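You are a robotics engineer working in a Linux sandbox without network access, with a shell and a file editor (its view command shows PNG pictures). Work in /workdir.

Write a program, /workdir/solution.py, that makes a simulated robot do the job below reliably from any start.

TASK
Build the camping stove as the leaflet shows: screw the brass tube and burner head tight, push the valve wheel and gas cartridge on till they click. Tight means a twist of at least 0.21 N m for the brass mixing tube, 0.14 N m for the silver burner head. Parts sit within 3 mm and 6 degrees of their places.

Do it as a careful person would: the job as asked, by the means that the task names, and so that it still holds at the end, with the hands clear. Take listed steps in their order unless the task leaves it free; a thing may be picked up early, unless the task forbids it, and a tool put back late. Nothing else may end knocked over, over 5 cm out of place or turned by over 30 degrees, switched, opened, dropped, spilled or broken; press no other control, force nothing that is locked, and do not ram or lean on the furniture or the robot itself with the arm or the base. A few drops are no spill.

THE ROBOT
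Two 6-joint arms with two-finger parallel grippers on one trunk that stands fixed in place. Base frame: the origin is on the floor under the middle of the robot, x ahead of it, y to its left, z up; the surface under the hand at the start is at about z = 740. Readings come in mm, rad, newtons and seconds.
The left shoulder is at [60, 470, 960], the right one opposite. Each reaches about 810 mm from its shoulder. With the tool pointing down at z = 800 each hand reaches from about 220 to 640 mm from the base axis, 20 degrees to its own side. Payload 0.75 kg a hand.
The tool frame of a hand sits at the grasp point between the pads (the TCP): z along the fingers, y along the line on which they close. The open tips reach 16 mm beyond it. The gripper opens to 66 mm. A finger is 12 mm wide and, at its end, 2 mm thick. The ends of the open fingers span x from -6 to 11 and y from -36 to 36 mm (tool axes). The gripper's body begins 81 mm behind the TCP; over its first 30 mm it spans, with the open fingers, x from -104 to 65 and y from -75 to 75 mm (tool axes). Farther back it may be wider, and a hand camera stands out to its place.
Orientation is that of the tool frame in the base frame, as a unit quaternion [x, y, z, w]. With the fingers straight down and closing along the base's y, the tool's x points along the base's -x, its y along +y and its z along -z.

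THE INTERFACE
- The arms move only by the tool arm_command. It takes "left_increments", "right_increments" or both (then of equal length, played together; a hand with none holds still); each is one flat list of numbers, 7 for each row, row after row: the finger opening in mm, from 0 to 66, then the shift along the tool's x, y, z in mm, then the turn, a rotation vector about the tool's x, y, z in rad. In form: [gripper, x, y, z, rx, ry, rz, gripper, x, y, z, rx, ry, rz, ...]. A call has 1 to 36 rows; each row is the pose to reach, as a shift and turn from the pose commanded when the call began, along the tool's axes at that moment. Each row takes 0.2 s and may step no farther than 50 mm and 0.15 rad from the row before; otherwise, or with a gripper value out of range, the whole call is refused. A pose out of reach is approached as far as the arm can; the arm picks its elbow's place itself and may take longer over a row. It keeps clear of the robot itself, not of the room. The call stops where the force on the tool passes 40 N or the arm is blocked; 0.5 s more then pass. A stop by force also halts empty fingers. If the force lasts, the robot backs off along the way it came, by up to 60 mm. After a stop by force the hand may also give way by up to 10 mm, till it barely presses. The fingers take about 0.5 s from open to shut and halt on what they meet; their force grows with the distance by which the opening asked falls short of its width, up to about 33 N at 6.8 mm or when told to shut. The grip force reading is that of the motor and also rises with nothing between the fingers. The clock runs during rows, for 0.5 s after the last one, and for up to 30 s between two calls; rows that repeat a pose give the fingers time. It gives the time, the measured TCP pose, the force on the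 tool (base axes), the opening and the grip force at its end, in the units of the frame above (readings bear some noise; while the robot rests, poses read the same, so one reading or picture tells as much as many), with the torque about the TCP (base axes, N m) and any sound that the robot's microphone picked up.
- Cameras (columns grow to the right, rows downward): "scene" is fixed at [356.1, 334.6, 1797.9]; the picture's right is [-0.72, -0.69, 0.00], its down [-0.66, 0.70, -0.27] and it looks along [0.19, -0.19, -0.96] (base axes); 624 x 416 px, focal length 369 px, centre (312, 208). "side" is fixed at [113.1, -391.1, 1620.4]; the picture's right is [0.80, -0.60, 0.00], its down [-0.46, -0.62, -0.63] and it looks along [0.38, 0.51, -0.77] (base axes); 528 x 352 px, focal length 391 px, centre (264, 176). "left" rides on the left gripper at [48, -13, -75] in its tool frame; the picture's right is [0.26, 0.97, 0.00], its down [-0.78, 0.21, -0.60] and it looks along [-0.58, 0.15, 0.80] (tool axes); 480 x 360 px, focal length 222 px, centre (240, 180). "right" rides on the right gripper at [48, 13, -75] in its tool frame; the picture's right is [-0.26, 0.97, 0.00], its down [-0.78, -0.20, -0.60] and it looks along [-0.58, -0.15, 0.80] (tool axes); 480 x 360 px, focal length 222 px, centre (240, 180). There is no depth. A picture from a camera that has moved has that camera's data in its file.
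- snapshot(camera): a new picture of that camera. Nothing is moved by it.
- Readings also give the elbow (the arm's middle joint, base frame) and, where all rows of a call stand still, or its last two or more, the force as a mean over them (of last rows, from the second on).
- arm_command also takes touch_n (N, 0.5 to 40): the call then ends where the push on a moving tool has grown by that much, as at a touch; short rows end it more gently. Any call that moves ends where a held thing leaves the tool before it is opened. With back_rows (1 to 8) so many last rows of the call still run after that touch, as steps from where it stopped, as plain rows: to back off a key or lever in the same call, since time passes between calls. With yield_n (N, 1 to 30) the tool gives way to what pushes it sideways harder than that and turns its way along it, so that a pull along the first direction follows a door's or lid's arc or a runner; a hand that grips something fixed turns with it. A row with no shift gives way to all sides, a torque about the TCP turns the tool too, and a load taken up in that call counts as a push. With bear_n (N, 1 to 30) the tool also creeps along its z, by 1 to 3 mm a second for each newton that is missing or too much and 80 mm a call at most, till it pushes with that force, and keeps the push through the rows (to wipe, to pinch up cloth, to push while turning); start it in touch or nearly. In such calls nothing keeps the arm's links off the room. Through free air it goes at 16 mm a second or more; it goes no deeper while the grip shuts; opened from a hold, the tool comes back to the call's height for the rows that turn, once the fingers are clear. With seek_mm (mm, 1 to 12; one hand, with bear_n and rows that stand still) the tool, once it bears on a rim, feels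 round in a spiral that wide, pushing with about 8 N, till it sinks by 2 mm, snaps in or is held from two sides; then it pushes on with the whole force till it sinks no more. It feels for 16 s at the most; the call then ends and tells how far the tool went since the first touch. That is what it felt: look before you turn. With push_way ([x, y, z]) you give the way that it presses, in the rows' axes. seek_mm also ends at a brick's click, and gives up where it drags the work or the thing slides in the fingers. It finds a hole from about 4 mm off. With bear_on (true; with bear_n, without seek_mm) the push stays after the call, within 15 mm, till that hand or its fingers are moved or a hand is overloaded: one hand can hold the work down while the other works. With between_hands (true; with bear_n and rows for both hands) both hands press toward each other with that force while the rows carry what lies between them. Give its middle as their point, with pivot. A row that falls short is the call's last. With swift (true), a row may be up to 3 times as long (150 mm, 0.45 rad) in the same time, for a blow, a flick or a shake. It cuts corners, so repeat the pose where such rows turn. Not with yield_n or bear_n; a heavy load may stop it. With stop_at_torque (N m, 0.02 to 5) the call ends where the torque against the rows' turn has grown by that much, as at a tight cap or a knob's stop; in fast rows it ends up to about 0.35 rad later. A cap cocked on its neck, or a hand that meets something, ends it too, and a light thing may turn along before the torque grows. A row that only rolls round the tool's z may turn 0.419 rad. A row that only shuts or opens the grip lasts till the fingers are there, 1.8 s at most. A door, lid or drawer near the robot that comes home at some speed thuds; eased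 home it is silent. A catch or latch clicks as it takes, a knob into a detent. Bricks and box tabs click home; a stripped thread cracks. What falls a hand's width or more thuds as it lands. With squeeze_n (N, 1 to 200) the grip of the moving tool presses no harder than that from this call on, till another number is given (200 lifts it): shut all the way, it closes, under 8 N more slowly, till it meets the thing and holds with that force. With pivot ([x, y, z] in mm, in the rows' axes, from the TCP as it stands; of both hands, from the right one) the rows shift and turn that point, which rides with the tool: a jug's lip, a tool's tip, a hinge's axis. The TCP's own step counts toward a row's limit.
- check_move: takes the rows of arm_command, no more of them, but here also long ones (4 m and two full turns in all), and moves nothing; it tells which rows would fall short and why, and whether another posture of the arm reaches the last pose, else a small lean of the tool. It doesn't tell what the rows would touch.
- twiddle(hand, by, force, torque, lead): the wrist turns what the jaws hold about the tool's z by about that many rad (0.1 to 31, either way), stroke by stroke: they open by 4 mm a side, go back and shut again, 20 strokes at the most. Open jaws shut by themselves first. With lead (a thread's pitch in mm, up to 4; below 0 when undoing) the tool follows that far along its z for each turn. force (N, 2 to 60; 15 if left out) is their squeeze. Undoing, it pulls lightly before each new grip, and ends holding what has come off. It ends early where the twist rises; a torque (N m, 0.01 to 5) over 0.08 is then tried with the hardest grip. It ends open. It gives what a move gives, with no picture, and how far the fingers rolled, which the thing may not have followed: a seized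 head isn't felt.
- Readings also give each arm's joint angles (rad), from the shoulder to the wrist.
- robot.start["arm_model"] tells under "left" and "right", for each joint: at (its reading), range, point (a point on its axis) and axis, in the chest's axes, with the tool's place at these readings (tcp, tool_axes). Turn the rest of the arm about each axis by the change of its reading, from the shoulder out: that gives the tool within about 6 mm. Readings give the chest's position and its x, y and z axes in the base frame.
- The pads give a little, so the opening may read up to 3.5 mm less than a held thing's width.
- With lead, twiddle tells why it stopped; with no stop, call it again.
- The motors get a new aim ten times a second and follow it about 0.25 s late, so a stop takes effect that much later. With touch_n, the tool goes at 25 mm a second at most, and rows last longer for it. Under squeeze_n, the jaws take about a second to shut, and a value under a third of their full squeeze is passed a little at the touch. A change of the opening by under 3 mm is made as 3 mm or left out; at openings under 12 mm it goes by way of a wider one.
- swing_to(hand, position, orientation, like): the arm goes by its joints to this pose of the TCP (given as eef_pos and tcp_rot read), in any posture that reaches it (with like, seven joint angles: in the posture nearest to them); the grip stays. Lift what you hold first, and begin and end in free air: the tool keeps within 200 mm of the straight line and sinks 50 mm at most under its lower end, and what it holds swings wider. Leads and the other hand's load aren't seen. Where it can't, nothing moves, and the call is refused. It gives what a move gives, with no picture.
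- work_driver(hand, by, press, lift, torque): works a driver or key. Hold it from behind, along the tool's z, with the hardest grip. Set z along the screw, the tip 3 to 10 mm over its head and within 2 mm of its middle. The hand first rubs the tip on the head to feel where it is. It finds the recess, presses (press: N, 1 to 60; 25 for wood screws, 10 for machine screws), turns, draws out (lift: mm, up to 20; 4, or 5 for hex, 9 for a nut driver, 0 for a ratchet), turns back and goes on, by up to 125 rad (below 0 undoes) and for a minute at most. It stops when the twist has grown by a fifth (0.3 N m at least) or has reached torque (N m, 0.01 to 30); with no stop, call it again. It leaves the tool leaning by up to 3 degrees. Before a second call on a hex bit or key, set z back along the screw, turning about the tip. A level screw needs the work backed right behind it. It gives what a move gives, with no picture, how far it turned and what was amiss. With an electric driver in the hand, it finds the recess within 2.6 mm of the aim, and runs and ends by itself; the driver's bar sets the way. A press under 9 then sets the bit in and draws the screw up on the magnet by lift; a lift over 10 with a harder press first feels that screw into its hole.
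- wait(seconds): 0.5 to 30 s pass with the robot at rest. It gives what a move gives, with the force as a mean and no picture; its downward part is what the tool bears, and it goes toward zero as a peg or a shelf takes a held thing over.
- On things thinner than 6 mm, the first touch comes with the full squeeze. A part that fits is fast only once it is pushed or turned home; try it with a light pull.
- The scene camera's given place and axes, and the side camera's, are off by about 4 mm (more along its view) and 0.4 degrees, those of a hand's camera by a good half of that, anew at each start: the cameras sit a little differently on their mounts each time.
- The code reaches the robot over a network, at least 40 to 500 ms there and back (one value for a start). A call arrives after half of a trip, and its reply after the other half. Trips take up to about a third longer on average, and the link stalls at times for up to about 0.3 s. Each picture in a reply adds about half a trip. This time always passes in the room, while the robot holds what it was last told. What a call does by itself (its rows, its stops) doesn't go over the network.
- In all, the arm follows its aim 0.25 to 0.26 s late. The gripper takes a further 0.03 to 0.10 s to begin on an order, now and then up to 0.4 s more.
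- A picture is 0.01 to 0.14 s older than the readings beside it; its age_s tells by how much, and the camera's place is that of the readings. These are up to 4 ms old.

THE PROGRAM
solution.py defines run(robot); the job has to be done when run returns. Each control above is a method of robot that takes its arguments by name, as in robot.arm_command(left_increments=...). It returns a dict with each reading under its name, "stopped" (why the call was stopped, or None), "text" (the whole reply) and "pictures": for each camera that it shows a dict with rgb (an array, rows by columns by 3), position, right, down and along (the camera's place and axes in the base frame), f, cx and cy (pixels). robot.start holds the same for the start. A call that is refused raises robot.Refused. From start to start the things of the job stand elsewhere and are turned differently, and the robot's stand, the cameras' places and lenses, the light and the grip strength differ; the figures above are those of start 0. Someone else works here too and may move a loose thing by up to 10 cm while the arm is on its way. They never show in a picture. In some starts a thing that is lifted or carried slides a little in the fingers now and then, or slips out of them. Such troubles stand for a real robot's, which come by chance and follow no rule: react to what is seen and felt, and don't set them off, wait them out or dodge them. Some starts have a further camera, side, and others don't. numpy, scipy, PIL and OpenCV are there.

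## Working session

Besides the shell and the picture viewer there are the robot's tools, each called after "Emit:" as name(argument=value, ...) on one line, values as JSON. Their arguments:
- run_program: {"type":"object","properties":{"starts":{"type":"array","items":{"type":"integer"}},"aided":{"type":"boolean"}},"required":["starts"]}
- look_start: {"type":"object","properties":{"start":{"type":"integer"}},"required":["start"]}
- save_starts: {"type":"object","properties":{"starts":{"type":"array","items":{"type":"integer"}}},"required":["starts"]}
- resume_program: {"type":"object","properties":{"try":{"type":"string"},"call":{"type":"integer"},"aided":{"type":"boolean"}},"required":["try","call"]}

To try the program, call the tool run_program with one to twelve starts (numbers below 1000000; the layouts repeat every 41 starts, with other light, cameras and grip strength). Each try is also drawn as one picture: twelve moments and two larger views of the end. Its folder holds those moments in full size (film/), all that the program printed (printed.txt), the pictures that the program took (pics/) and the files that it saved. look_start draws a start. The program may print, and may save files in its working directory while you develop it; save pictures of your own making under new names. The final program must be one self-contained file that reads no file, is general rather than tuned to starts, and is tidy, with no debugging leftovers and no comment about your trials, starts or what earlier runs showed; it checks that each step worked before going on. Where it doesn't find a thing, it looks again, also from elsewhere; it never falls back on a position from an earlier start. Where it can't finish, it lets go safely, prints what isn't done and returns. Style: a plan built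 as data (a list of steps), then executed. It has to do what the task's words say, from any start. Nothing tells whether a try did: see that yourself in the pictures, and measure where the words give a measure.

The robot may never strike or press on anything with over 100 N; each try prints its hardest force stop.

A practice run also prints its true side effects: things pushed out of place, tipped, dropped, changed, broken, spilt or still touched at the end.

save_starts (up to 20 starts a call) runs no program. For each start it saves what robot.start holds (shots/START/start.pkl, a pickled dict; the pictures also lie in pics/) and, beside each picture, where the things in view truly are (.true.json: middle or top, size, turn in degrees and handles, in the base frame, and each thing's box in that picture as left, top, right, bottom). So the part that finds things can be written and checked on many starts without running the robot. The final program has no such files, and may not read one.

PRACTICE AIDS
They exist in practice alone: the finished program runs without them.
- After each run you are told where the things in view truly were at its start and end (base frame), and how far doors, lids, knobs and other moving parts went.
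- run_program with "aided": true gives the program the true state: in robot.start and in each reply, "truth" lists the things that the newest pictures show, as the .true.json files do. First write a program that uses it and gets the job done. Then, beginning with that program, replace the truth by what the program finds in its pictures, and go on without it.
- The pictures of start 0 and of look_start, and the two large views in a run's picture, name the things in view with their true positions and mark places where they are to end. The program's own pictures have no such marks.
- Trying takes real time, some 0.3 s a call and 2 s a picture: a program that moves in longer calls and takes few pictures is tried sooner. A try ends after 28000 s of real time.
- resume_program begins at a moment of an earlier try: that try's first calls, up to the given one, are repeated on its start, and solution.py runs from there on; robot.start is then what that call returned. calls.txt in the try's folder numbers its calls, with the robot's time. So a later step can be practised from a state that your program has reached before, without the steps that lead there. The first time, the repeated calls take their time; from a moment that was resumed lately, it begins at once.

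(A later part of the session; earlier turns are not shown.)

```bash
cd /workdir && cat src/i_skill.py
```

```text
# ---------------------------------------------------------------- taking and carrying
class Carrier:
    """Takes parts, passes them on and sets them down."""

    def __init__(self, robot):
        self.robot, self.bench = robot, Bench(robot)
        self.things, self.planner, self.finder = self.bench.things, Planner(self.bench), Finder(self.bench)

    def hover(self, arm, T, near=None):
        """Takes a hand through free air to a pose, in a posture like near."""
        q = arm.solve(T, near)
        try:
            if q is None:
                raise Trouble(f"the {arm.side} hand can't reach that far")
            self.bench.travel(arm, q)
        except Trouble:
            self.planner.awkward += [(arm, near)] * (near is not None)
            raise

    def pick(self, thing, way):
        """Takes a part in the planned way: from where it stands, or from the other hand."""
        arm, giver, out = way.arm, thing.holder, way_out(thing)
        if giver is arm:
            return
        self.seize(thing, way)
        if giver:
            self.withdraw(giver, SORTS[thing.shape].opening)
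            self.bench.park(giver)
        elif thing.shape is CARTRIDGE and arm.chain.stretch(arm.chain.tool(arm.q)) > 545:
            arm.haul()
        else:
            arm.glide(pose(out) @ arm.tool(), pace=0.4, free=False)
            NOTE("lifted", thing.T[2, 3], arm.gap)

    def seize(self, thing, way):
        """Shuts a hand on a part."""
        arm, bench, sort, giver = way.arm, self.bench, SORTS[thing.shape], thing.holder
        thing.relabel(way.turn)
        if not giver:
            bench.park(bench.other(arm))
        arm.opening = sort.opening
        self.hover(arm, thing.T @ way.grasp @ shift(z=-45), way.q)
        for back in (12, 0) if sort.flat else (20, 8, 0):
            picture = bench.look(arm)
            # A plate shows only its edge from here; the fingers will set it straight.
            if not sort.flat and not bench.measure(arm, picture, thing, sort.doubt, least=0.35):
                thing.lose()
                raise Trouble(f"the {thing.name} isn't where it was")
            arm.glide(thing.T @ way.grasp @ shift(z=-back), pace=0.5)
        arm.settle(thing.T @ way.grasp)
        arm.grip(0)
        NOTE("pick", arm.side, thing.name, "gap", arm.gap, "off", gap(thing.T @ way.grasp, arm.tool()) * [1, 1, 1, 57, 57, 57])
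        arm.least_gap = max(0.25, sort.width - 4.5)
        if not arm.least_gap < arm.gap < sort.width + 2:
            if not giver:
                thing.lose()
            raise Trouble(f"the fingers shut to {arm.gap:.0f} mm on the {thing.name}")
        self.take(arm, thing)

    def take(self, arm, thing):
        """Notes that the hand holds a part, which the fingers have centred and set straight."""
        rest = inv(arm.tool()) @ thing.T
        held = put(inv(rest), PADS) * [SORTS[thing.shape].flat, 0, 1]
        at = put(rest, held) * [1, 0, 1]
        rest = pose(R=rot(np.cross(rest[:3, 1] * np.sign(rest[1, 1]), EY))) @ rest
        rest[:3, 3] += at - put(rest, held)
        thing.bearer, thing.rest, arm.held = arm, rest, thing
        thing.cov = self.in_hand(thing, 0.6, 0.8)

    def in_hand(self, thing, slide, swing):
        """The doubt about a held part that may slide (mm) and swing (degrees) between the pads."""
        return carried(spread(slide, 0.2, slide, 0.3, swing, 0.3), pose(-PADS) @ thing.rest)

    def check_hold(self, arm, picture, slide=1.2):
        """Sees how the held part sits in the fingers: about as it did, or slid. A plate shows only its edge."""
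        thing, fit = arm.held, None
        for doubt in [(0.3, 0.4)] if SORTS[thing.shape].flat else [(slide, 2.5), (4, 7)]:
            other = self.bench.fit(arm, picture, thing, cov=thing.cov + self.in_hand(thing, *doubt))
            TRACE("far" if doubt[0] == 4 else "near", arm, other)
            if other.support > (fit.support + 0.07 if fit else 0.33):
                fit = other
        if fit:
            thing.rest, thing.cov = thing.rest @ nudge(fit.x), fit.cov

    def show(self, thing):
        """Holds a plate up for the other hand's camera, which sees its face, and so how it sits in the fingers."""
        bench, arm = self.bench, thing.holder
        other, point = bench.other(arm), put(inv(arm.board), (340, arm.chain.shoulder[1] / 8, 950))
        self.hover(arm, pose(point) @ turn(EZ, arm.bearing(point)) @ DOWN)
        bench.look(arm)
        if bench.visit(other, put(thing.T, thing.shape.ball[0]), 0, 0.2, 190):
            picture, across = bench.look(other), spread(0.8, 0.8, 0.8, 0.4, 0.4, 0.4)
            still, slid = thing.cov + self.in_hand(thing, 0.5, 1), thing.cov + self.in_hand(thing, 5, 12)
            fit = max((bench.fit(other, picture, thing, cov=doubt + 2 * across) for doubt in (still, slid)),
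                      key=lambda fit: fit.merit)
            TRACE("shown", other, fit)
            if fit.support > 0.45:
                doubt = still if fit.x @ np.linalg.solve(still + across, fit.x) < 12 else slid
                gain = doubt @ np.linalg.inv(doubt + across + fit.cov)
                NOTE("  slid" if doubt is slid else "  still", gain @ fit.x * [1, 1, 1, 57, 57, 57])
                thing.rest, thing.cov = thing.rest @ nudge(gain @ fit.x), doubt - gain @ doubt
        bench.park(other)

    def withdraw(self, arm, opening):
        """Opens the hand and backs it away."""
        arm.held, before = None, arm.gap
        arm.relax()
        arm.grip(opening)
        PEEK(self, arm, "open")
        tool = arm.tool()
        if arm.gap - before < 4:  # the fingers barely clear the part
            arm.glide(tool @ shift(z=-9), partly=True, pace=0.2, free=False)
            PEEK(self, arm, "9")
            arm.glide(tool @ shift(z=-18), partly=True, pace=0.2, free=False)
            PEEK(self, arm, "18")
        arm.glide(tool @ shift(z=-45), partly=True, pace=0.5, free=False)

    def let_go(self, thing, bearer, cov, T):
        arm = thing.holder
        thing.lay(bearer, cov, T)
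        self.withdraw(arm, SORTS[thing.shape].opening)

    def set_down(self, thing, way):
        """Stands the held part on the board."""
        arm = way.arm
        self.hover(arm, pose(LIFT) @ way.T @ inv(thing.rest), way.q)
        self.check_hold(arm, self.bench.look(arm))
        arm.glide(shift(z=5) @ way.T @ inv(thing.rest), pace=0.5)
        for depth in (3, 6, 9):
            arm.glide(shift(z=-depth) @ way.T @ inv(thing.rest), pace=0.25, free=False)
            if thing.T[2, 3] - way.T[2, 3] > 2 - depth:
                break
        NOTE("set down", thing.name, gap(way.T, thing.T))
        if thing.T[2, 3] - way.T[2, 3] > 6 and not SORTS[thing.shape].flat:
            self.planner.blocked.append(way.T[:3, 3])
            raise Trouble(f"the {thing.name} doesn't come down on the board")
        self.let_go(thing, None, spread(2, 2, 0.2, 0.2, 0.2, 2), pose([*thing.T[:2, 3], way.T[2, 3]], way.T[:3, :3]))

    def pass_on(self, thing, giving, taking):
        """Hands a part from one hand to the other."""
        self.hover(giving.arm, giving.T @ inv(thing.rest), giving.q)
        self.check_hold(giving.arm, self.bench.look(giving.arm))
        self.pick(thing, taking)

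    def fetch(self, thing, seat):
        """Gets a part into a hand that can bring it to its seat; gives the way to hold it there."""
        planner, flat = self.planner, SORTS[thing.shape].flat
        sets = planner.options(thing, seat.T, seat.out)
        for way in sets.values():
            way.cost += 2.5 * (flat and blind(way.grasp))
        for patience in (3, 50, 50, 50, 50):
            if flat and thing.holder:
                self.show(thing)
            takes = planner.takes(thing)
            if not takes or not sets:
                break
            cost, take, way = planner.direct(takes, planner.carries(thing, seat.T, seat.out) if thing.holder else sets)
            if cost > patience + sum(min(way.cost for way in ways.values()) for ways in (takes, sets)):
                relay, first, stop = (planner.meeting if flat else planner.halt)(thing, takes, sets)
                NOTE("relay", relay, "direct", cost)
                if relay + 1 < cost:
                    self.pick(thing, first)
                    if flat:
                        self.pass_on(thing, *stop)
                    else:
                        self.set_down(thing, stop)
                    continue
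            if not take:
                break
            NOTE("direct", cost, "stretch", way.arm.chain.stretch(way.arm.chain.tool(way.q)), "tilt", np.arccos(-way.grasp[2, 2]) / DEG, "lean", way.lean[0, 2] / DEG)
            if thing.holder:
                return way
            self.pick(thing, take)
        raise Trouble(f"no hand can bring the {thing.name} to its place")


# ---------------------------------------------------------------- fitting parts together
NESTED = spread(0.7, 0.7, 0.4, 0.15, 0.15, 0.5)


class Seat:
    """Where a part belongs on its bearer. It meets the rim that high (mm along z), and is inside below that.

    coaxing lists the moves that lead it over the rim: to a depth (with a turn), or with a force.
    """

    def __init__(self, bearer, rest, rim, inside, coaxing):
        self.bearer, self.rest, self.rim, self.inside, self.coaxing = bearer, rest, rim, inside, coaxing
        self.lift, self.lean = LIFT * (1 - self.T[2, 2]), np.eye(4)
        self.out = self.T[:3, 2] * (rim + 8) + self.lift

    @property
    def T(self):
        return self.bearer.T @ self.rest

    def at(self, spot, height, angle=0.0):
        """The pose of a part on its way in: at a spot beside the axis, at a height, turned by an angle."""
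        return self.T @ shift(*spot, height) @ turn(EZ, angle) @ self.lean

    def contains(self, thing, margin=0):
        return np.linalg.norm(gap(self.T, thing.T)[:3]) < self.rim + margin

    def holds(self, off, lenience):
        """Whether a part that is off its seat by this shift and turn counts as sitting right."""
        return (np.abs(off) < lenience * np.array([2.5, 2.5, 2.0, 8 * DEG, 2.7 * DEG, np.inf])).all()


class Fitter(Carrier):
    """Leads parts into their seats and brings them home."""

    def sight(self, arm, seat):
        """Looks where the stove is; gives the picture."""
        bench = self.bench
        picture = bench.look(arm)
        bench.measure(arm, picture, self.things["body"], NESTED, least=0.4)
        if seat.bearer.shape is DISH:
            bench.measure(arm, picture, seat.bearer, spread(0.2, 0.2, 0.1, 0.1, 0.1, 0.5), least=0.4)
        return picture

    def toward(self, thing, seat, aim, height, angle=0.0, **options):
        """Brings the held part to a spot beside its seat's axis; gives where it is then."""
        thing.holder.glide(seat.at(aim, height, angle) @ inv(thing.rest), partly=True, **options)
        NOTE("  toward", aim, height, "->", gap(seat.T, thing.T) * [1, 1, 1, 57, 57, 57], thing.holder.reading("wrist_force"))
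        return gap(seat.T, thing.T)[:3]

    def push(self, thing, seat, force):
        """Pushes the held part along its seat's axis with a force; gives where it is then.

        A level part is pushed high up and held down, lest it prise the stove up.
        """
        arm, at, level = thing.holder, gap(seat.T, thing.T), 1 - seat.T[2, 2]
        q = arm.solve(seat.at(at[:2] / 2, at[2] - 1) @ inv(thing.rest), arm.q)
        point = put(inv(arm.tool()), thing.T[:3, 3] + 50 * level * EZ)
        arm.bear(arm.q if q is None else q, -force * seat.T[:3, 2] - 3 * level * EZ, point)
        NOTE("  push", force, "->", gap(seat.T, thing.T) * [1, 1, 1, 57, 57, 57], arm.reading("wrist_force"))
        return gap(seat.T, thing.T)[:3]

    def gate(self, thing, way, seat):
        """The tool's pose from which the held part goes straight toward its seat; as far out as is easy."""
        arm = way.arm
        for far in (60, 45, 30, 16):
            T = pose(seat.lift) @ seat.at((0, 0), seat.rim + far) @ inv(thing.rest)
            q = arm.solve(T, way.q)
            if q is not None and self.planner.strain(arm, q) < self.planner.strain(arm, way.q) + 1 \
                    and self.bench.clearance(arm, q, load=(thing.shape, thing.rest)) > 7:
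                break
        return T

    def insert(self, thing, way, seat):
        """Leads the held part into its seat. Where it stands on the rim, the next likeliest spot is tried."""
        arm, flat = way.arm, SORTS[thing.shape].flat
        thing.relabel(inv(way.turn))
        seat.lean = way.lean
        spots, play = lattice((-6, 6), (-6, 6), 0, 0.25)[..., :2], np.array([1.7 if flat else 1.2, 1.2])
        odds, (aim, drift) = (1 + ((spots / play) ** 2).sum(2)) ** -2, np.zeros((2, 2))
        self.hover(arm, self.gate(thing, way, seat), way.q)
        self.check_hold(arm, self.sight(arm, seat))
        self.toward(thing, seat, aim, seat.rim + 10, pace=0.4)
        for n in range(3 if flat else 8):
            self.toward(thing, seat, aim - drift, seat.rim + 5, pace=0.3)
            self.check_hold(arm, self.sight(arm, seat), 0.4 if n else 1.2)
            arm.settle(seat.at(aim - drift, seat.rim + 3), thing.rest, slack=(0.6, 0.45, 1.5))
            NOTE("  try", n, aim, drift, gap(seat.T, thing.T)[:3])
            stops = []
            for kind, amount, angle in seat.coaxing:
                if kind == "depth":
                    stops.append(self.toward(thing, seat, aim - drift, seat.rim - amount, angle, pace=0.2, free=False))
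                else:
                    stops.append(self.push(thing, seat, amount))
                if stops[-1][2] < seat.inside:
                    # A plate may have gone down beside its socket.
                    if not flat or abs(stops[-1][1]) < 3.2:
                        return
                    break
            for at in stops:
                odds *= 1 - 0.6 * np.exp(-(((spots - at[:2]) / play) ** 4).sum(2))
            drift = (drift + 0.4 * (stops[0][:2] - aim).clip(-2, 2)).clip(-2, 2)
            aim = spots.reshape(-1, 2)[cv2.GaussianBlur(odds, (0, 0), 3.5).argmax()]
            arm.relax()
            self.toward(thing, seat, stops[0][:2], seat.rim + 11, pace=0.4, free=False)
            if flat and abs(stops[-1][2] - seat.rim) > 2.5:  # it has moved in the fingers
                break
        raise Trouble(f"the {thing.name} doesn't go into its seat")

    def hold(self, thing):
        """Sees to it that a hand holds a part where it is."""
        if not thing.holder:
            ways = self.planner.options(thing, thing.T, 0 * LIFT).values()
            if not ways:
                raise Trouble(f"no hand gets at the {thing.name}")
            way = min(ways, key=lambda way: way.cost)
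            self.seize(thing, way)
            thing.relabel(inv(way.turn))
            self.bench.listen()

    def leave(self, thing, seat):
        """Lets go of a part in its seat, and sees that it stays there; if in doubt, from other sides too."""
        arm = thing.holder
        self.let_go(thing, seat.bearer, SORTS[thing.shape].doubt, seat.T)
        found = [self.seat_fit(arm, self.sight(arm, seat), thing, seat)]
        if found[0] is None or not seat.holds(found[0], 1.5):
            found = self.look_round(arm, {thing: seat})[thing]
        if not self.judge(thing, seat, found):
            raise Trouble(f"the {thing.name} doesn't sit right")

    def seat_fit(self, arm, picture, thing, seat):
        """How far a part is off its seat by a picture, or None; a plate has the play to lean to either side."""
        pivot, flat = shift(z=4), SORTS[thing.shape].flat
        doubt = carried(spread(0.6, 0.4, 1 if flat else 2.5, 1.5, 4, 1.0), inv(pivot))
        fits = [self.bench.fit(arm, picture, thing, seat.T @ pivot @ turn(EX, lean * DEG) @ inv(pivot), doubt)
                for lean in ((-4.5, 0, 4.5) if flat else (0,))]
        fit = max(fits, key=lambda fit: fit.support)
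        TRACE(thing.name, arm, fit)
        NOTE("seated", thing.name, gap(seat.T, arm.camera() @ fit.T) * [1, 1, 1, 57, 57, 57], np.sqrt(np.diag(fit.cov)[[2, 4]]) * [1, 57], fit.support)
        return gap(seat.T, arm.camera() @ fit.T) if fit.support > 0.42 and fit.count > 20 else None

    def look_round(self, arm, seats):
        """Looks at some parts in their seats from above and from two sides; gives what each view tells of each."""
        bench, found = self.bench, {thing: [] for thing in seats}
        point = np.mean([seat.T[:3, 3] for seat in seats.values()], 0) + [0, 0, 30]
        bench.park(bench.other(arm))
        arm.opening = 66.0
        for heading, tilt in ((0.8, 0.2), (0, -0.4), (-0.8, 0.2)):
            if bench.visit(arm, point, heading, tilt, 190):
                picture = self.sight(arm, next(iter(seats.values())))
                for thing, seat in seats.items():
                    found[thing].append(self.seat_fit(arm, picture, thing, seat))
        return found

    def judge(self, thing, seat, found):
        """Notes where a part is by some views, and tells whether it sits right."""
        seen = [off for off in found if off is not None]
        if not seen:
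            thing.lose()
            return False
        off = np.median(seen, 0)
        thing.lay(seat.bearer, spread(0.4, 0.4, 0.4, 1, 1, 0.5), seat.T @ nudge(off))
        NOTE("judged", thing.name, off * [1, 1, 1, 57, 57, 57], len(seen))
        return seat.holds(off, 1 if len(seen) > 1 else 1.5)

    def lay_in(self, thing, seat):
        """Lets a part down to the floor of its seat."""
        self.push(thing, seat, 5)
        self.leave(thing, seat)

    def screw_on(self, thing, seat, thread, twist, least):
        """Stands a part on its thread and screws it down, if possible to twist, and at least to least (N m)."""
        if thing.holder:
            self.push(thing, seat, 5)
            self.let_go(thing, seat.bearer, spread(0.3, 0.3, 1, 0.3, 0.3, 0.01), seat.T @ shift(z=thread))
        reached = self.screw(thing, seat, twist)
        NOTE("most", reached)
        if reached < least:
            raise Trouble(f"the {thing.name} has only come to {reached:.2f} N m")
        thing.lay(seat.bearer, FIRM, seat.T)

    def swing(self, arm, axis, tool, start, end, **options):
        """Takes the tool round the z axis of a frame, between two angles from its pose tool."""
        q, path = arm.q, []
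        for angle in np.linspace(start, end, int(abs(end - start) / 0.05) + 2)[1:]:
            q = arm.solve(axis @ turn(EZ, angle) @ inv(axis) @ tool, q)
            if q is None:
                break
            path.append(q)
        if path:
            arm.follow(path, **options)

    def twist(self, arm):
        """The twist that the hand puts on an upright part: the torque on its last joint, less the friction."""
        along = arm.chain.tool(arm.q)[:3, 2]
        torques = [arm.reading("moment") @ along]
        while abs(np.mean(torques)) > 0.15 + 0.025 * len(torques) and len(torques) < 6:
            arm.note(self.robot.wait(seconds=0.5))
            torques.append(arm.reading("moment") @ along)
        return (np.mean(torques) * np.sign(along[2]) - 0.04) / abs(along[2])

    def screw(self, thing, seat, goal):
        """Turns a part that stands on its thread, stroke by stroke, till the twist is goal; gives the most that it was."""
        sort, bench = SORTS[thing.shape], self.bench
        _, way, span = self.planner.stroke(thing)
        if way is None:
            raise Trouble(f"no hand can turn the {thing.name}")
        arm, most, spent = way.arm, 0.0, 0.0
        NOTE("stroke", arm.side, span, "tilt", np.arccos(-way.grasp[2, 2]) / DEG, way.q)
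        bench.park(bench.other(arm))
        arm.opening = sort.opening
        self.hover(arm, way.T @ way.grasp @ shift(z=-15), way.q)
        for _ in range(int(45 / span)):
            if not bench.measure(arm, self.sight(arm, seat), thing, spread(0.2, 0.2, 1, 0.3, 0.3, 0.01), least=0.33):
                thing.lose()
                raise Trouble(f"the {thing.name} isn't on its thread")
            height, axis = gap(seat.T, thing.T)[2], pose(thing.T[:3, 3])
            tool = axis @ way.turn @ way.grasp
            arm.glide(tool, pace=0.4)
            arm.settle(tool)
            arm.grip(0)
            angle = twist = 0.0
            while angle < span and most < goal:
                step = min(1.0 if height > 3 else 0.15 if twist > 0.09 else 0.35, span - angle + 1e-6)
                self.swing(arm, axis, shift(z=-3 if height > 1.5 else -1) @ tool, -angle, -angle - step, pace=0.6, free=False)
                angle, twist = angle + step, self.twist(arm)
                NOTE("   turn", angle, "h", height, "twist", twist, "lag", (arm.aim - arm.q - arm.lag[:, 0])[5] * 1e3, gap(axis @ turn(EZ, -angle) @ inv(axis) @ tool, arm.tool())[:3], arm.reading("wrist_force"))
                spent += step * (twist > 0.12)
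                if height < 2.8 or spent > 1.5:
                    most = max(most, twist)
            arm.relax()
            arm.grip(sort.opening)
            if most >= goal or spent > 3:
                break
            self.swing(arm, axis, shift(z=1) @ tool, -angle, 0)
        self.withdraw(arm, sort.opening)
        return most

    def click_on(self, thing, seat):
        """Leaves the wheel on its stem and pushes on its top with shut fingers till it snaps home.

        The stove gives way till its gas socket rests on the board, and is eased back afterward.
        """
        if thing.holder:
            self.toward(thing, seat, (0, 0), -1, pace=0.2, free=False)
            self.let_go(thing, seat.bearer, FIRM, seat.T)
        if self.bench.snapped():
            return
        way = min(self.planner.options(thing, thing.T, 0 * LIFT).values(), key=lambda way: way.cost, default=None)
        if way is None:
            raise Trouble(f"no hand can push the {thing.name}")
        arm, R, hinge = way.arm, (way.T @ way.grasp)[:3, :3], seat.bearer.T @ shift(0, -50, 4)
        tip = np.array([3.2 - np.clip(30 * R[2, 0], -5.7, 5.7), 0, 17])

        def touching(lean, depth):
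            top = put(hinge @ turn(EX, lean * DEG) @ inv(hinge) @ thing.T, (0, 0, 16.85 - depth))
            return pose(top - R @ tip, R)

        self.bench.park(self.bench.other(arm))
        arm.opening = SORTS[thing.shape].opening
        self.hover(arm, touching(0, -25), way.q)
        if not self.bench.measure(arm, self.sight(arm, seat), thing, spread(0.5, 0.5, 1.5, 0.5, 0.5, 0.01), least=0.3):
            thing.lose()
            raise Trouble(f"the {thing.name} isn't on its stem")
        arm.grip(0)
        arm.glide(touching(0, -5), pace=0.4)
        arm.settle(touching(0, -5))
        with suppress(Stopped):
            for lean in (0, 3, 6, 9):
                arm.glide(touching(lean, 2), pace=0.2, free=False)
            q = arm.q
            for force in range(12, 40, 3):
                if not self.bench.snapped():
                    arm.bear(q, rot(EX * 5 * DEG) @ -EZ * force, tip)
                    NOTE("  thumb", force, gap(arm.tool(q), arm.tool())[:3], arm.reading("wrist_force"))
        arm.relax()
        for lean, depth in ((6, -1), (3, -1), (0, -1), (0, -30)):
            arm.glide(touching(lean, depth), pace=0.2 if depth > -5 else 0.5, free=False)
        if not self.bench.snapped():
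            raise Trouble(f"the {thing.name} doesn't click")
        thing.lay(seat.bearer, FIRM, seat.T)

    def plug_in(self, thing, seat):
        """Pushes the cartridge till it snaps home, and lays it on the board."""
        again = not thing.holder
        self.hold(thing)
        with suppress(Stopped):
            for force in range(8, 39, 2):
                if self.bench.snapped() or self.push(thing, seat, force)[2] < -6:
                    break
        if not (again or self.bench.snapped()):
            raise Trouble(f"the {thing.name} doesn't click")
        PEEK(self, thing.holder, "snapped")
        self.push(thing, seat, 3)
        PEEK(self, thing.holder, "eased")
        self.leave(thing, seat)
```

```bash
cd /workdir && cat src/j_plan.py src/x_dev.py
```

```text
# ---------------------------------------------------------------- the job
# Ways to coax a part over its seat's rim: (to a depth in mm, or with a force in N; amount; turn in rad).
STRAIGHT = [("depth", 6, 0), ("depth", 9, 0), ("force", 7, 0)]
TURNING = [("depth", 6, 0), ("depth", 9, -0.12), ("depth", 10, 0.12), ("depth", 10, 0), ("force", 14, 0)]
LEVEL = [("depth", 3, 0), ("force", 3, 0), ("force", 6, 0), ("force", 9, 0)]

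# The leaflet's steps: the part, what bears it, its seat (pose, rim, inside, coaxing), and how it is brought home.
Step = namedtuple("Step", "part bearer seat finish options", defaults=[{}])
PLAN = [
    Step("dish", "body", (shift(z=38.44) @ turn(EZ, np.pi / 2), 10.8, 2.5, STRAIGHT), Fitter.lay_in),
    Step("tube", "body", (shift(z=50.44), 12.3, 6.5, TURNING), Fitter.screw_on, dict(thread=3.7, twist=0.26, least=0.16)),
    # The head sits on the tube, so its twist goes through the tube's thread, too.
    Step("head", "body", (shift(z=76.4), 9, 6.9, TURNING), Fitter.screw_on, dict(thread=5.5, twist=0.3, least=0.26)),
    Step("wheel", "body", (shift(0, -94.1, 52.6), 9.9, 6, TURNING), Fitter.click_on),
    *[Step(f"pot arm {k + 1}", "dish", (ARM_MOUTHS[j] @ shift(z=-11), 11, 6.3, STRAIGHT), Fitter.lay_in)
      for k, j in enumerate((2, 0, 1))],
    *[Step(f"petal {k + 1}", "dish", (PETAL_MOUTHS[j] @ shift(z=-10), 10, 5.3, STRAIGHT), Fitter.lay_in)
      for k, j in enumerate((3, 2, 1, 0, 4, 5))],
    Step("cartridge", "body", (shift(0, -116.6, 33) @ turn(EX, np.pi / 2), 8.3, 6.2, LEVEL), Fitter.plug_in),
]


class Builder(Fitter):
    """Gets ready, carries out the steps, and deals with what goes wrong."""

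    def prepare(self):
        bench = self.bench
        for arm in bench.arms:
            arm.begin()
        self.finder.find_board()
        self.finder.survey()
        for arm in (bench.right, bench.left):
            self.attempt(lambda: self.calibrate(arm))
        for thing in self.things.values():
            thing.landmark = thing.shape is BOARD
            if thing.shape in (PETAL, POT_ARM):
                thing.rest = pose(thing.rest[:3, 3])
        if bench.left.board[0, 3] > 490:
            first = self.finder.cameras[self.finder.fixed[0]]
            self.attempt(lambda: self.draw_near(first))
        for step in PLAN[1:4]:
            with suppress(Trouble):
                self.finder.locate(self.things[step.part])

    def calibrate(self, arm):
        """Looks at the stove and the racks from several sides, to learn how the readings err."""
        bench, seen = self.bench, 0
        bench.park(bench.other(arm))
        point = np.array([0, 50 if arm is bench.left else -30, 20])
        for heading, distance in ((0, 340), (1.0, 300), (-1.0, 290), (0, 230), (1.9, 260), (-1.9, 260), (-0.5, 200)):
            seen += bench.visit(arm, point, heading, 0.1, distance) and bench.look(arm).located
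        if seen < 3:
            raise Trouble(f"the {arm.side} hand doesn't recognise the stove")

    def draw_near(self, first):
        """Swings a far board toward the robot by a rack, till the hands reach the stove's far side.

        first is where the scene camera was at first in the board's frame; the stove goes 44 mm.
        """
        bench, arm, camera = self.bench, self.bench.left, self.finder.fixed[0]
        tool, corner = pinch(ARM_RACKS[-1][:3, 3] + 5.5 * EZ, -0.6, -np.pi / 2), shift(165, -500)
        bench.park(bench.right)
        arm.opening = 44.0
        self.hover(arm, tool @ shift(z=-75))
        for back in (20, 0):
            bench.look(arm)
            arm.glide(tool @ shift(z=-back), pace=0.5)
        arm.settle(tool)
        arm.grip(0)
        if not 22 < arm.gap < 30:
            raise Trouble("the fingers haven't got the board's rack")
        force, middle = 3.0, np.array([0, -34, 0])
        try:
            while force < 25:
                picture, now = self.finder.overview(camera, slid=4)
                left = 44.5 - np.linalg.norm(put(first @ inv(now), middle) - middle)
                NOTE("pull", force, left, gap(inv(first), inv(now)) * [1, 1, 1, 57, 57, 57], gap(tool, arm.tool()) * [1, 1, 1, 57, 57, 57], arm.reading("wrist_force"))
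                before = arm.tool()[:3, 3]
                if left < 2 or np.linalg.norm(before - tool[:3, 3]) > 85:
                    break
                lever, start, step = before - corner[:3, 3], tool[:3, 3] - corner[:3, 3], min(8, 1.3 * left)
                angle = np.arctan2(np.cross(start, lever)[2], start @ lever) + step / np.linalg.norm(lever)
                q = arm.solve(corner @ turn(EZ, angle) @ inv(corner) @ tool, arm.q)
                if q is None:
                    break
                arm.bear(q, force * unit(np.cross(EZ, lever)) - 3 * EZ, PADS)
                force += 2.4 * (1 - np.linalg.norm(arm.tool()[:3, 3] - before) / step)
            arm.relax()
            arm.grip(44)
        finally:
            picture, now = self.finder.overview(camera, slid=4)
            bench.shift_board(picture.given @ inv(now))
            self.finder.cameras = {camera: now}
            for hand in bench.arms:
                hand.unsettle(2)
        arm.glide(arm.tool() @ shift(z=-75), pace=0.5, free=False)

    def seat(self, step):
        return Seat(self.things[step.bearer], *step.seat)

    def carry_out(self, step):
        thing, seat = self.things[step.part], self.seat(step)
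        NOTE("STEP", step.part)
        if thing.lost or not (SORTS[thing.shape].flat or thing.holder or seat.contains(thing)):
            self.finder.locate(thing)
        if thing.holder or step.finish is Fitter.lay_in or not seat.contains(thing):
            way = self.fetch(thing, seat)
            self.bench.listen()
            self.insert(thing, way, seat)
        step.finish(self, thing, seat, **step.options)

    def review(self):
        """Looks over the parts that only stand in their sockets; gives the steps that have come undone."""
        NOTE("STEP", "review")
        steps = {self.things[step.part]: step for step in PLAN if step.bearer == "dish"}
        seats = {thing: self.seat(step) for thing, step in steps.items()}
        found = self.look_round(min(self.bench.arms, key=lambda arm: arm.distance(np.zeros(3))), seats)
        return [step for thing, step in steps.items() if not self.judge(thing, seats[thing], found[thing])]

    def attempt(self, action, step=None):
        """Does something, with several attempts if need be."""
        for more in reversed(range(5)):
            try:
                return action()
            except Trouble as trouble:
                NOTE("TROUBLE", trouble)
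                if not more:
                    raise
                print(f"Trying again: {trouble}.")
                self.back_off(step)

    def back_off(self, step):
        """Takes the hands out of the work; what is held stays held."""
        bench = self.bench
        for arm in sorted(bench.arms, key=lambda arm: arm.held is not None):
            with suppress(Trouble):
                if arm.held:
                    seat = self.seat(step)
                    out = seat.T[:3, 2] if seat.contains(arm.held, 20) else EZ
                    arm.relax()
                    arm.glide(pose(25 * out) @ arm.tool(), partly=True, pace=0.4, free=False)
                elif bench.clearance(arm, arm.q) < 15:
                    self.withdraw(arm, min(66, max(arm.opening, arm.gap + 18)))

    def clear_away(self):
        """Puts down what is still held and takes the hands away."""
        for arm in self.bench.arms:
            thing = arm.held
            for T in itertools.islice(self.planner.free_spots(thing), 30) if thing else ():
                for way in self.planner.carries(thing, T @ SORTS[thing.shape].rests[0], LIFT).values():
                    with suppress(Trouble):
                        self.set_down(thing, way)
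                if not arm.held:
                    break
            with suppress(Trouble):
                self.bench.park(arm)


def run(robot):
    builder, steps = Builder(robot), list(PLAN)
    try:
        builder.prepare()
        for _ in range(3):
            if steps:
                while steps:
                    builder.attempt(lambda: builder.carry_out(steps[0]), steps[0])
                    steps.pop(0)
                steps = builder.attempt(builder.review)
    except Trouble as trouble:
        print(f"Stopping: {trouble}.")
        builder.back_off(steps[0] if steps else None)
    builder.clear_away()
    print(f"Not done: {', '.join(step.part for step in steps)}." if steps else "The stove is built.")


import pickle, time, traceback, builtins
_NF=[]
def say(*a):
    if not _NF: _NF.append(open('notes.txt','w'))
    builtins.print(*a,file=_NF[0],flush=True)
LOG=[]; VERB=[1]; TAG=['']; BENCH=[None]; CLOCK=dict(calls=0.,pics=0.)
np.set_printoptions(precision=2,suppress=True,linewidth=170)
def TRACE(tag,arm,fit):
    say(f'  {arm.side[0] if arm else "-"} {tag} n{fit.count} sup{fit.support:.2f} z{fit.surprise:.1f}',np.r_[fit.x[:3],fit.x[3:]/DEG] if tag!='look' else (lambda g:np.r_[g[:3],g[3:]/DEG])(gap(inv(fit.start),inv(fit.T))),f'#{len(LOG)-hasattr(fit.picture,"rec")}')
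    p=fit.picture; B=BENCH[0]
    if not hasattr(p,'rec'):
        p.rec=dict(rgb=p.rgb,f=p.f,fits=[],tag=TAG[0],given=p.given,t=now(),side=None); LOG.append(p.rec)
    if arm: p.rec.update(side=arm.side,q=arm.q,gap=arm.gap,cam=arm.camera(),tool=arm.tool(),otool=B.other(arm).tool(),ogap=B.other(arm).gap,things={n:t.T for n,t in B.things.items()},error=arm.error)
    p.rec['fits'].append((tag,fit.T,fit.linear(*fit.visible())[0].astype(np.float32) if fit.count>0 else np.zeros((0,2)),fit.support))
def now(): return max(x.reply["time_s"] for x in BENCH[0].arms)
def NOTE(*a):
    if a[0]=='STEP': TAG[0]=a[1]; checkpoint(WORKER[0],a[1].replace(' ',''))
    say(f'[{now():.0f}]',*[np.round(x,2) if isinstance(x,float) else x for x in a])
def PEEK(W,arm,what):
    if TAG[0]!='cartridge': return
    B=W.bench; p=B.picture(arm.side); t=B.things['cartridge']; b=B.things['body']; seat=Seat(b,*PLAN[-1].seat)
    f=B.fit(arm,p,t,cov=spread(2,3,2,3,2,.01)); g=B.fit(arm,p,b,cov=spread(1,1,2,2,1,1)); TRACE('peek',arm,f); TRACE('peekbody',arm,g)
    NOTE('peek',what,'can',gap(seat.T,arm.camera()@f.T)[:5]*[1,1,1,57,57],'body',gap(np.eye(4),arm.camera()@g.T)*[1,1,1,57,57,57],'gap',arm.gap,arm.reading('gripper_force'),'tool',arm.tool()[:3,3])
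class Counted:
    def __init__(s,r): s._r=r; s.n=0; s.start=r.start; s.Refused=r.Refused
    def __getattr__(s,k):
        f=getattr(s._r,k)
        def g(*a,**kw):
            t=time.monotonic(); out=f(*a,**kw); s.n+=1; CLOCK['pics' if k=='snapshot' else 'calls']+=time.monotonic()-t
            o=[l for l in out.get('text','').split('\n') if not l.startswith(('left_','right_','chest','time')) and 'joints allow' not in l and 'stops so far' not in l and l.strip()] if k!='snapshot' else []
            if o: say(f'  !! call {s.n} {k} t={out.get("time_s")}',o)
            return out
        return g
def _ids(): return {k:v for k,v in globals().items() if isinstance(v,(Shape,type))}
DONE=set(); WORKER=[None]
def checkpoint(W,name):
    while name in DONE: name+='+'
    DONE.add(name); ids={id(v):k for k,v in _ids().items()}; ids[id(W.robot)]='ROBOT'
    class P(pickle.Pickler):
        def persistent_id(s,o): return ids.get(id(o))
    P(open(f'ck_{name}.pkl','wb')).dump((W,W.robot.n)); say('CHECKPOINT',name,'call',W.robot.n)
def resume(robot,run,name):
    import glob
    ids=_ids(); ids['ROBOT']=robot
    class U(pickle.Unpickler):
        def persistent_load(s,k): return ids[k]
    W,n=U(open(glob.glob(f'/workdir/runs/{run}*/ck_{name}.pkl')[0],'rb')).load(); robot.n=n; BENCH[0]=W.bench; WORKER[0]=W
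    return W
_init=Carrier.__init__
def _i(s,r): _init(s,r); BENCH[0]=s.bench; WORKER[0]=s
Carrier.__init__=_i
final_run=run
def run(robot):
    R=Counted(robot); t0=time.monotonic()
    try: main(R)
    except Exception as e: say(traceback.format_exc()); print('CRASH',repr(e)[:200])
    pickle.dump(LOG,open('log.pkl','wb'))
    say('real',time.monotonic()-t0,'cpu',time.process_time(),CLOCK,'calls',R.n,'pics',len(LOG))
```

```bash
cd /workdir && ls runs | tr '\n' ' '; echo; for d in runs/03[0-6]*; do if grep -q "STEP\|cartridge" $d/notes.txt 2>/dev/null; then n=$(awk '/CHECKPOINT cartridge/{f=1} f' $d/notes.txt | grep -c "push"); if [ "$n" -gt 0 ]; then echo "== $d"; awk '/CHECKPOINT cartridge/{f=1} f' $d/notes.txt | grep -E "pick|push|snap|blocked|TROUBLE" | grep -v peek | cut -c1-140 | head -16; fi; fi; done 2>/dev/null | head -90
```

```text
003_start15 004_start15 005_start18 005_start37 006_start15 007_start15 008_start15 009_start25 010_start25 011_start25 012_start25 013_start15 014_start15 015_start15 016_start15 017_start15 018_start15 019_start15 020_start15 021_start15 022_start15 023_start15 024_start15 025_start15 026_start15 027_start15 028_start15 029_start17 029_start18 029_start20 029_start22 029_start34 029_start37 030_start0 030_start17 030_start20 030_start8 031_start17 031_start18 031_start37 031_start8 032_start42 032_start43 032_start44 032_start48 032_start49 032_start50 032_start51 032_start53 032_start56 032_start58 032_start66 032_start80 033_start53 034_start53 035_start107 035_start121 035_start83 035_start84 035_start85 035_start86 035_start87 035_start89 035_start90 035_start91 035_start92 035_start94 036_start124 036_start127 036_start128 036_start129 036_start131 036_start132 036_start134 036_start139 036_start145 036_start146 036_start153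 036_start162 037_start145 
== runs/030_start0
[1708] pick right cartridge gap 64.8 off [ 0.89 -0.78  0.81 -0.26  0.49 -0.18]
[1725] TROUBLE the right hand doesn't get to where it should
[1744]   push 3 -> [0.43 2.88 6.13 0.17 1.11 0.56] [ 3.  -2.6  0.3]
[1746]   push 6 -> [0.67 5.2  4.68 0.79 0.63 0.03] [-14.8 -19.9  -1. ]
[1748]   push 8 -> [0.65 4.81 4.34 0.78 0.64 0.06] [ 0.5 -9.1  0.5]
[1750]   push 10 -> [-0.05  4.28  3.61  0.68  0.8   0.08] [ -6.9 -15.8   3.9]
[1751]   push 12 -> [-0.38  4.67  3.02  0.92  0.9  -0.03] [ -7.7 -20.1   3.1]
[1753]   push 14 -> [-0.37  6.94  0.4   1.79  0.83 -0.1 ] [ -2.6 -16.9   3.2]
  !! call 792 arm_command t=1754.7 ['heard: snap']
[1755]   push 16 -> [-0.19  6.8  -1.09  1.86  0.62 -0.27] [-13.1 -28.    3. ]
== runs/030_start20
[1521] pick right cartridge gap 64.0 off [ 0.05 -0.47 -0.24  0.19  0.14  0.02]
[1536] TROUBLE the right hand doesn't get to where it should
[1554]   push 3 -> [ 2.31  2.43  5.67  0.85  0.   -0.29] [ 4.9 -1.6  6. ]
[1556]   push 6 -> [ 2.8   3.91  4.62  1.7  -0.24 -0.73] [ -7.6 -18.5   2.2]
[1557]   push 8 -> [ 2.89  3.81  4.53  1.71 -0.24 -0.72] [-10.2 -22.8   9. ]
[1559]   push 10 -> [ 3.77  4.49  3.45  2.19 -0.79 -1.16] [-11.3 -24.3   8.7]
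[1560]   push 12 -> [ 5.04  4.02  1.1   2.73 -1.33 -1.72] [-15.7 -33.2   8.1]
  !! call 769 arm_command t=1561.8 ['heard: snap']
[1562]   push 14 -> [ 4.76  4.99 -3.79  3.66 -2.27 -2.02] [ -9.5 -27.4   7.7]
== runs/032_start43
[1830] pick right cartridge gap 64.4 off [-0.93  0.02  0.64 -0.15  0.03  0.51]
[1861]   push 3 -> [1.87 2.13 7.47 0.58 0.02 0.  ] [-1.7 -6.4  0. ]
[1863]   push 6 -> [ 2.02  2.34  7.47  0.72 -0.03  0.03] [ -7.8 -13.9   2.4]
[1865]   push 9 -> [ 3.25  3.47  7.26  1.22 -0.56 -0.29] [ -4.9 -16.7   0.5]
[1878]   push 3 -> [ 0.84  1.82  8.01  0.29 -0.09 -0.11] [-6.9 -9.  -0.7]
[1880]   push 6 -> [ 0.92  2.63  7.96  0.64  0.08 -0.03] [ -8.3 -15.8   2.6]
[1882]   push 9 -> [ 1.48  3.95  7.39  1.2  -0.2  -0.22] [ -5.8 -18.7   0.6]
[1898]   push 3 -> [ 0.34  1.48  7.97  0.38 -0.23 -0.15] [ -8.4 -10.5   2. ]
[1900]   push 6 -> [ 0.43  1.86  8.13  0.63 -0.18 -0.13] [ -7.1 -13.1   2.9]
[1902]   push 9 -> [ 0.57  3.65  8.04  1.39 -0.32 -0.59] [ -7.5 -18.9   2.6]
[1918]   push 3 -> [0.47 0.75 8.54 0.1  0.05 0.09] [-5.3 -8.6  1.3]
[1920]   push 6 -> [ 0.45  1.54  8.46  0.55 -0.07 -0.25] [-12.6 -17.2   2.6]
[1922]   push 9 -> [ 0.59  2.47  8.38  1.09 -0.16 -0.36] [ -5.2 -18.2   1.9]
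[1938]   push 3 -> [-2.56  0.98  6.55  0.07  0.49  0.21] [-0.9 -4.6  1.4]
[1940]   push 6 -> [-2.13  2.14  5.51  0.54  0.19  0.1 ] [ -4.9 -13.    1.4]
[1942]   push 9 -> [-1.98  3.57  4.24  1.1  -0.17 -0.27] [ -9.5 -19.5   2.8]
== runs/032_start44
[1594] pick right cartridge gap 64.2 off [-0.34 -0.83 -0.41  0.86 -0.23  0.17]
[1620]   push 3 -> [1.82 4.99 2.43 1.38 0.29 0.12] [10.   6.4  1.5]
[1622]   push 8 -> [-13.91   7.25 -18.51   2.76   1.87  -1.04] [-11.7 -18.1  13. ]
[1624]   push 10 -> [-10.1    4.82 -19.76   1.65   0.53  -1.95] [-16.8 -31.2  16.3]
[1625] TROUBLE the cartridge doesn't click
[1647]   push 8 -> [-15.09   7.58 -18.44   3.27   1.65  -0.8 ] [ 1.3 -3.2  4.6]
[1649]   push 10 -> [-13.47   5.23 -20.32   1.94   0.72  -2.07] [-16.6 -31.6  10.3]
[1651] TROUBLE the cartridge doesn't click
[1672]   push 3 -> [-5.7   4.76 -7.1   1.64  0.07 -0.09] [-3.9 -6.1 -1.1]
[1674]   push 8 -> [-11.18   8.37 -19.5    2.89   0.04  -0.77] [-13.5 -21.1   5.9]
[1676]   push 10 -> [ -9.42   5.42 -20.45   1.99  -0.04  -1.88] [-14.7 -27.9  10.1]
[1677] TROUBLE the cartridge doesn't click
[1700]   push 8 -> [-11.61   6.32 -19.38   2.83   1.67  -0.37] [ 2.  -3.   2.6]
[1702]   push 10 -> [-10.29   4.22 -20.51   1.64   0.58  -1.78] [-16.2 -31.    8.1]
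[1703] TROUBLE the cartridge doesn't click
[1724]   push 3 -> [-5.31  5.19 -8.15  1.99  0.91  0.12] [ 5.9  3.3 -3.9]
== runs/032_start48
[1855] pick right cartridge gap 63.8 off [-0.72 -0.77 -0.05  0.2  -0.04  0.07]
[1880]   push 3 -> [ 0.03  1.77  5.17  0.37  0.07 -0.23] [ -9.2 -10.5  -0.7]
[1882]   push 8 -> [-0.33  2.66  3.3   1.04  0.24 -0.36] [ -3.4 -12.    4.2]
[1884]   push 10 -> [-0.34  2.62  3.08  1.08  0.25 -0.31] [-12.2 -20.9   5.5]
[1886]   push 12 -> [-0.37  3.09  1.85  1.49 -0.02 -0.66] [-12.2 -23.2   4.4]
  !! call 756 arm_command t=1887.6 ['heard: snap']
[1888]   push 14 -> [ 0.14  4.67 -1.    2.29 -0.77 -0.98] [ -6.8 -21.1   4.6]
== runs/032_start50
[1802] pick right cartridge gap 64.4 off [-0.14 -1.   -0.06  0.18 -0.21  0.09]
[1825]   push 3 -> [-1.07  2.08  5.88  0.14  0.66  0.15] [-6.6 -9.5  1.9]
[1827]   push 6 -> [-0.54  2.78  5.37  0.36  0.53  0.13] [-13.4 -16.2   0.2]
[1828]   push 8 -> [-0.93  1.91  5.06  0.45  0.61  0.05] [ -7.4 -14.9   5.4]
[1830]   push 10 -> [-0.84  1.88  4.78  0.44  0.63  0.  ] [-14.4 -20.4   6.1]
[1831]   push 12 -> [-0.52  2.27  4.12  0.59  0.62 -0.03] [-12.8 -22.5   6.2]
[1833]   push 14 -> [-0.62  2.97  3.16  1.04  0.64 -0.22] [-14.  -25.1   7.2]
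[1834]   push 16 -> [-0.3   3.4   2.3   1.25  0.59 -0.21] [ -8.5 -23.2   9.2]
  !! call 879 arm_command t=1836.1 ['heard: snap']
[1836]   push 18 -> [ 0.27  5.28 -2.02  2.23  0.08 -0.45] [-13.9 -28.4   7.4]
== runs/032_start53
[1465] pick right cartridge gap 64.1 off [-2.06  0.78  0.72 -0.5   0.29 -0.41]
[1495]   push 3 -> [0.25 1.52 5.42 0.04 0.2  0.2 ] [-2.2 -7.3  0.2]
[1496]   push 8 -> [ 0.5   1.02  4.86  0.17  0.05 -0.01] [-10.3 -17.7   5.9]
[1498]   push 10 -> [ 0.02  1.48  3.72  0.48  0.2  -0.15] [-12.7 -22.5   4.1]
[1499]   push 12 -> [ 0.67  2.12  1.58  0.8  -0.01 -0.39] [ -7.4 -19.6   5.3]
  !! call 694 arm_command t=1500.9 ['heard: snap']
[1501]   push 14 -> [ 0.91  2.6  -0.95  1.17 -0.55 -0.85] [ -7.  -20.2   5.3]
== runs/032_start56
[1558] pick right cartridge gap 63.6 off [0.09 0.14 0.82 0.09 0.15 0.16]
[1582]   push 3 -> [-0.16  1.92  5.87  0.3   0.11 -0.41] [-5.7 -9.5  0.2]
[1584]   push 6 -> [ 0.02  2.94  4.5   0.7   0.11 -0.48] [-13.2 -23.   -1. ]
[1585]   push 8 -> [ 0.24  2.96  3.81  0.85  0.06 -0.6 ] [-12.5 -23.9   3.7]
[1587]   push 10 -> [ 0.54  2.39  3.38  0.82 -0.01 -0.77] [-11.2 -24.8   7. ]
[1589]   push 12 -> [ 0.71  3.63  1.42  1.42 -0.29 -1.16] [-13.  -28.7   4.9]
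  !! call 660 arm_command t=1590.8 ['heard: snap']
```

```bash
cd /workdir && for d in runs/03[0-7]*; do f=$d/notes.txt; [ -f $f ] || continue; awk -v d=$d '/CHECKPOINT cartridge/{f=1} /heard: snap/{s=1;next} s&&/push|thumb/{ printf "%s %s snap: %s\n", d, (f?"can":"wheel"), $0; s=0}' $f | cut -c1-120; done | sed 's/runs\///' | sort -k2,2 -s | awk '{print $1,$2,$5,$6,$7,$8,$9,$10,$11,$12}' | head -70; echo; awk '/CHECKPOINT cartridge/{f=1} f' runs/036_start132/notes.txt | grep -E "pick|push|snap|blocked|TROUBLE|peek" | grep -v "^  [lr] peek" | cut -c1-170 | head -24
```

```text
030_start0 can push 16 -> [-0.19 6.8 -1.09 1.86 0.62
030_start20 can push 14 -> [ 4.76 4.99 -3.79 3.66
032_start43 can push 18 -> [-0.97 3.67 -0.41 2.03 -0.92
032_start48 can push 14 -> [ 0.14 4.67 -1. 2.29
032_start50 can push 18 -> [ 0.27 5.28 -2.02 2.23
032_start53 can push 14 -> [ 0.91 2.6 -0.95 1.17
032_start56 can push 14 -> [ 0.97 4.15 -1.06 1.82
032_start66 can push 10 -> [ 0.1 4.08 0.67 1.78
035_start107 can push 18 -> [-1.3 6.29 -5.66 2.05 0.25
035_start84 can push 16 -> [-3.81 4.87 -1.29 1.17 0.16
035_start94 can push 16 -> [ 2.41 4.36 -0.73 1.08
036_start131 can push 18 -> [ 2.09 6.28 -2.92 3.12
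030_start0 wheel thumb 21 [ 3.61 -0.22 1.51] [ 13.9
030_start17 wheel thumb 24 [ 2.7 -0.32 2.77] [-0.6 -0.1
030_start20 wheel thumb 12 [ 3.6 -0.9 2.95] [ 6.9
030_start8 wheel thumb 27 [ 2.46 -0.45 2.53] [ 8.2
032_start42 wheel thumb 18 [ 2.35 -0.07 0.07] [ 5.6
032_start43 wheel thumb 21 [3.2 0.36 1.01] [ 6. -9.6
032_start44 wheel thumb 30 [ 8.12 -2.62 3.8 ] [
032_start48 wheel thumb 21 [1.61 0.4 0.94] [ 5.6 2.8
032_start49 wheel thumb 12 [0.78 0.03 0.81] [ 2.4 -0.5
032_start50 wheel thumb 24 [ 5.16 1.08 -0.57] [10.5 8.3
032_start51 wheel thumb 12 [ 1.75 -0.51 2.46] [12.1 9.2
032_start53 wheel thumb 27 [ 2. -0.02 2.37] [ 5.4
032_start56 wheel thumb 12 [ 0.4 -0.58 2.3 ] [
032_start66 wheel thumb 12 [0.4 0.22 0.52] [ 0.9 -0.4
032_start80 wheel thumb 18 [ 4.43 -1.36 2.71] [12. 6.9
035_start107 wheel thumb 12 [ 0.73 -0.04 0.68] [ 1.4
035_start121 wheel thumb 21 [ 5.34 -1.76 3. ] [
035_start83 wheel thumb 24 [ 5.4 -2.44 2.24] [ 5.5
035_start84 wheel thumb 18 [ 3.57 -0.73 1.75] [ 4.2
035_start85 wheel thumb 12 [ 3.24 -1.23 2.06] [-3.1 -5.4
035_start89 wheel thumb 21 [ 2.87 -1.7 2.82] [ 6.2
035_start90 wheel thumb 15 [ 2.79 -1.77 3.33] [ 3.2
035_start91 wheel thumb 12 [ 7.74 -2.41 2.23] [ 1.4
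035_start92 wheel thumb 21 [ 2.54 -1.38 3.16] [-0.8 -5.7
035_start94 wheel thumb 15 [ 1.96 -1.19 3.18] [ 8.8
036_start124 wheel thumb 15 [1.6 0.21 0.77] [ 3.5 -6.9
036_start127 wheel thumb 12 [ 2.41 -0.83 1.88] [ 6.5
036_start128 wheel thumb 21 [ 2.5 -0.03 0.83] [ 12.6
036_start129 wheel thumb 12 [ 0.8 -0.18 1.93] [ 2.3
036_start131 wheel thumb 12 [0.73 0.38 1.24] [ 8.7 5.7
036_start132 wheel thumb 24 [ 9.42 -1.84 1.68] [ 2.8
036_start139 wheel thumb 24 [ 2.21 -0.2 2.06] [ 2.4
036_start145 wheel thumb 30 [ 3.92 -2.32 4.55] [ 7.9
036_start162 wheel thumb 24 [ 4.17 -0.79 2.15] [ 6.8

[2293] pick right cartridge gap 64.9 off [ 0.   -0.43 -0.32 -0.25 -0.11  0.2 ]
[2331]   push 3 -> [ 0.76  0.17  7.36 -0.29  0.3   0.01] [-3.3 -5.6  1.4]
[2333]   push 6 -> [ 0.03  0.49  6.56 -0.22  0.64  0.02] [-3.7 -7.8 -0.5]
[2335]   push 9 -> [ 0.01  1.11  5.29 -0.02  0.86  0.27] [-10.  -15.3   0.8]
[2337]   push 8 -> [-0.15  0.96  5.01 -0.    1.    0.31] [-2.2 -9.2  2.6]
[2339]   push 10 -> [-0.06  1.37  4.6   0.25  1.11  0.28] [ -3.8 -12.    1.9]
[2340]   push 12 -> [-0.05  1.32  4.43  0.21  1.06  0.25] [-12.5 -21.   -0.6]
[2342]   push 14 -> [-0.14  2.15  3.71  0.36  0.98  0.11] [-13.3 -23.3   0.3]
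[2344]   push 16 -> [0.08 2.54 2.56 0.47 1.26 0.37] [ -7.2 -21.6  -0.4]
[2346]   push 18 -> [0.19 3.2  1.93 0.74 1.28 0.34] [-11.  -27.9   0.2]
[2348]   push 20 -> [0.39 4.21 1.14 1.07 1.24 0.21] [-14.4 -29.2   0. ]
  !! call 941 arm_command t=2349.1 ['stopped in row 3 (right hand): the arm was blocked; the commanded pose is now the measured one']
[2349] TROUBLE the cartridge doesn't click
[2376]   push 3 -> [ 0.74 -0.92 10.35 -0.72  0.52  0.19] [9.2 1.9 0.4]
[2378]   push 6 -> [-3.92 -0.53  5.47 -0.63  1.59  0.41] [ 6.4 -0.3 -0.8]
[2380]   push 8 -> [-3.    0.28  4.05 -0.38  0.9   0.17] [-1.2 -5.9 -0.9]
[2382]   push 10 -> [-2.35  0.37  3.48 -0.31  0.44 -0.05] [ -4.5 -11.8   0. ]
[2384]   push 12 -> [-2.33  1.    3.06 -0.16  0.65 -0.08] [ -3.7 -12.8   1.4]
[2385]   push 14 -> [-2.13  1.16  2.85 -0.07  0.59 -0.14] [ -9.1 -17.2   0.1]
[2387]   push 16 -> [-2.11  1.69  2.47 -0.1   0.73 -0.11] [ -5.1 -17.6  -0.1]
[2389]   push 18 -> [-1.86  2.71  1.64  0.22  0.67 -0.14] [ -6.2 -20.1   0.3]
[2391]   push 20 -> [-1.89  3.09  1.22  0.31  0.75 -0.17] [ -6.1 -23.   -0.3]
  !! call 963 arm_command t=2392.3 ['stopped in row 4 (right hand): the arm was blocked; the commanded pose is now the measured one']
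[2392] TROUBLE the cartridge doesn't click
```

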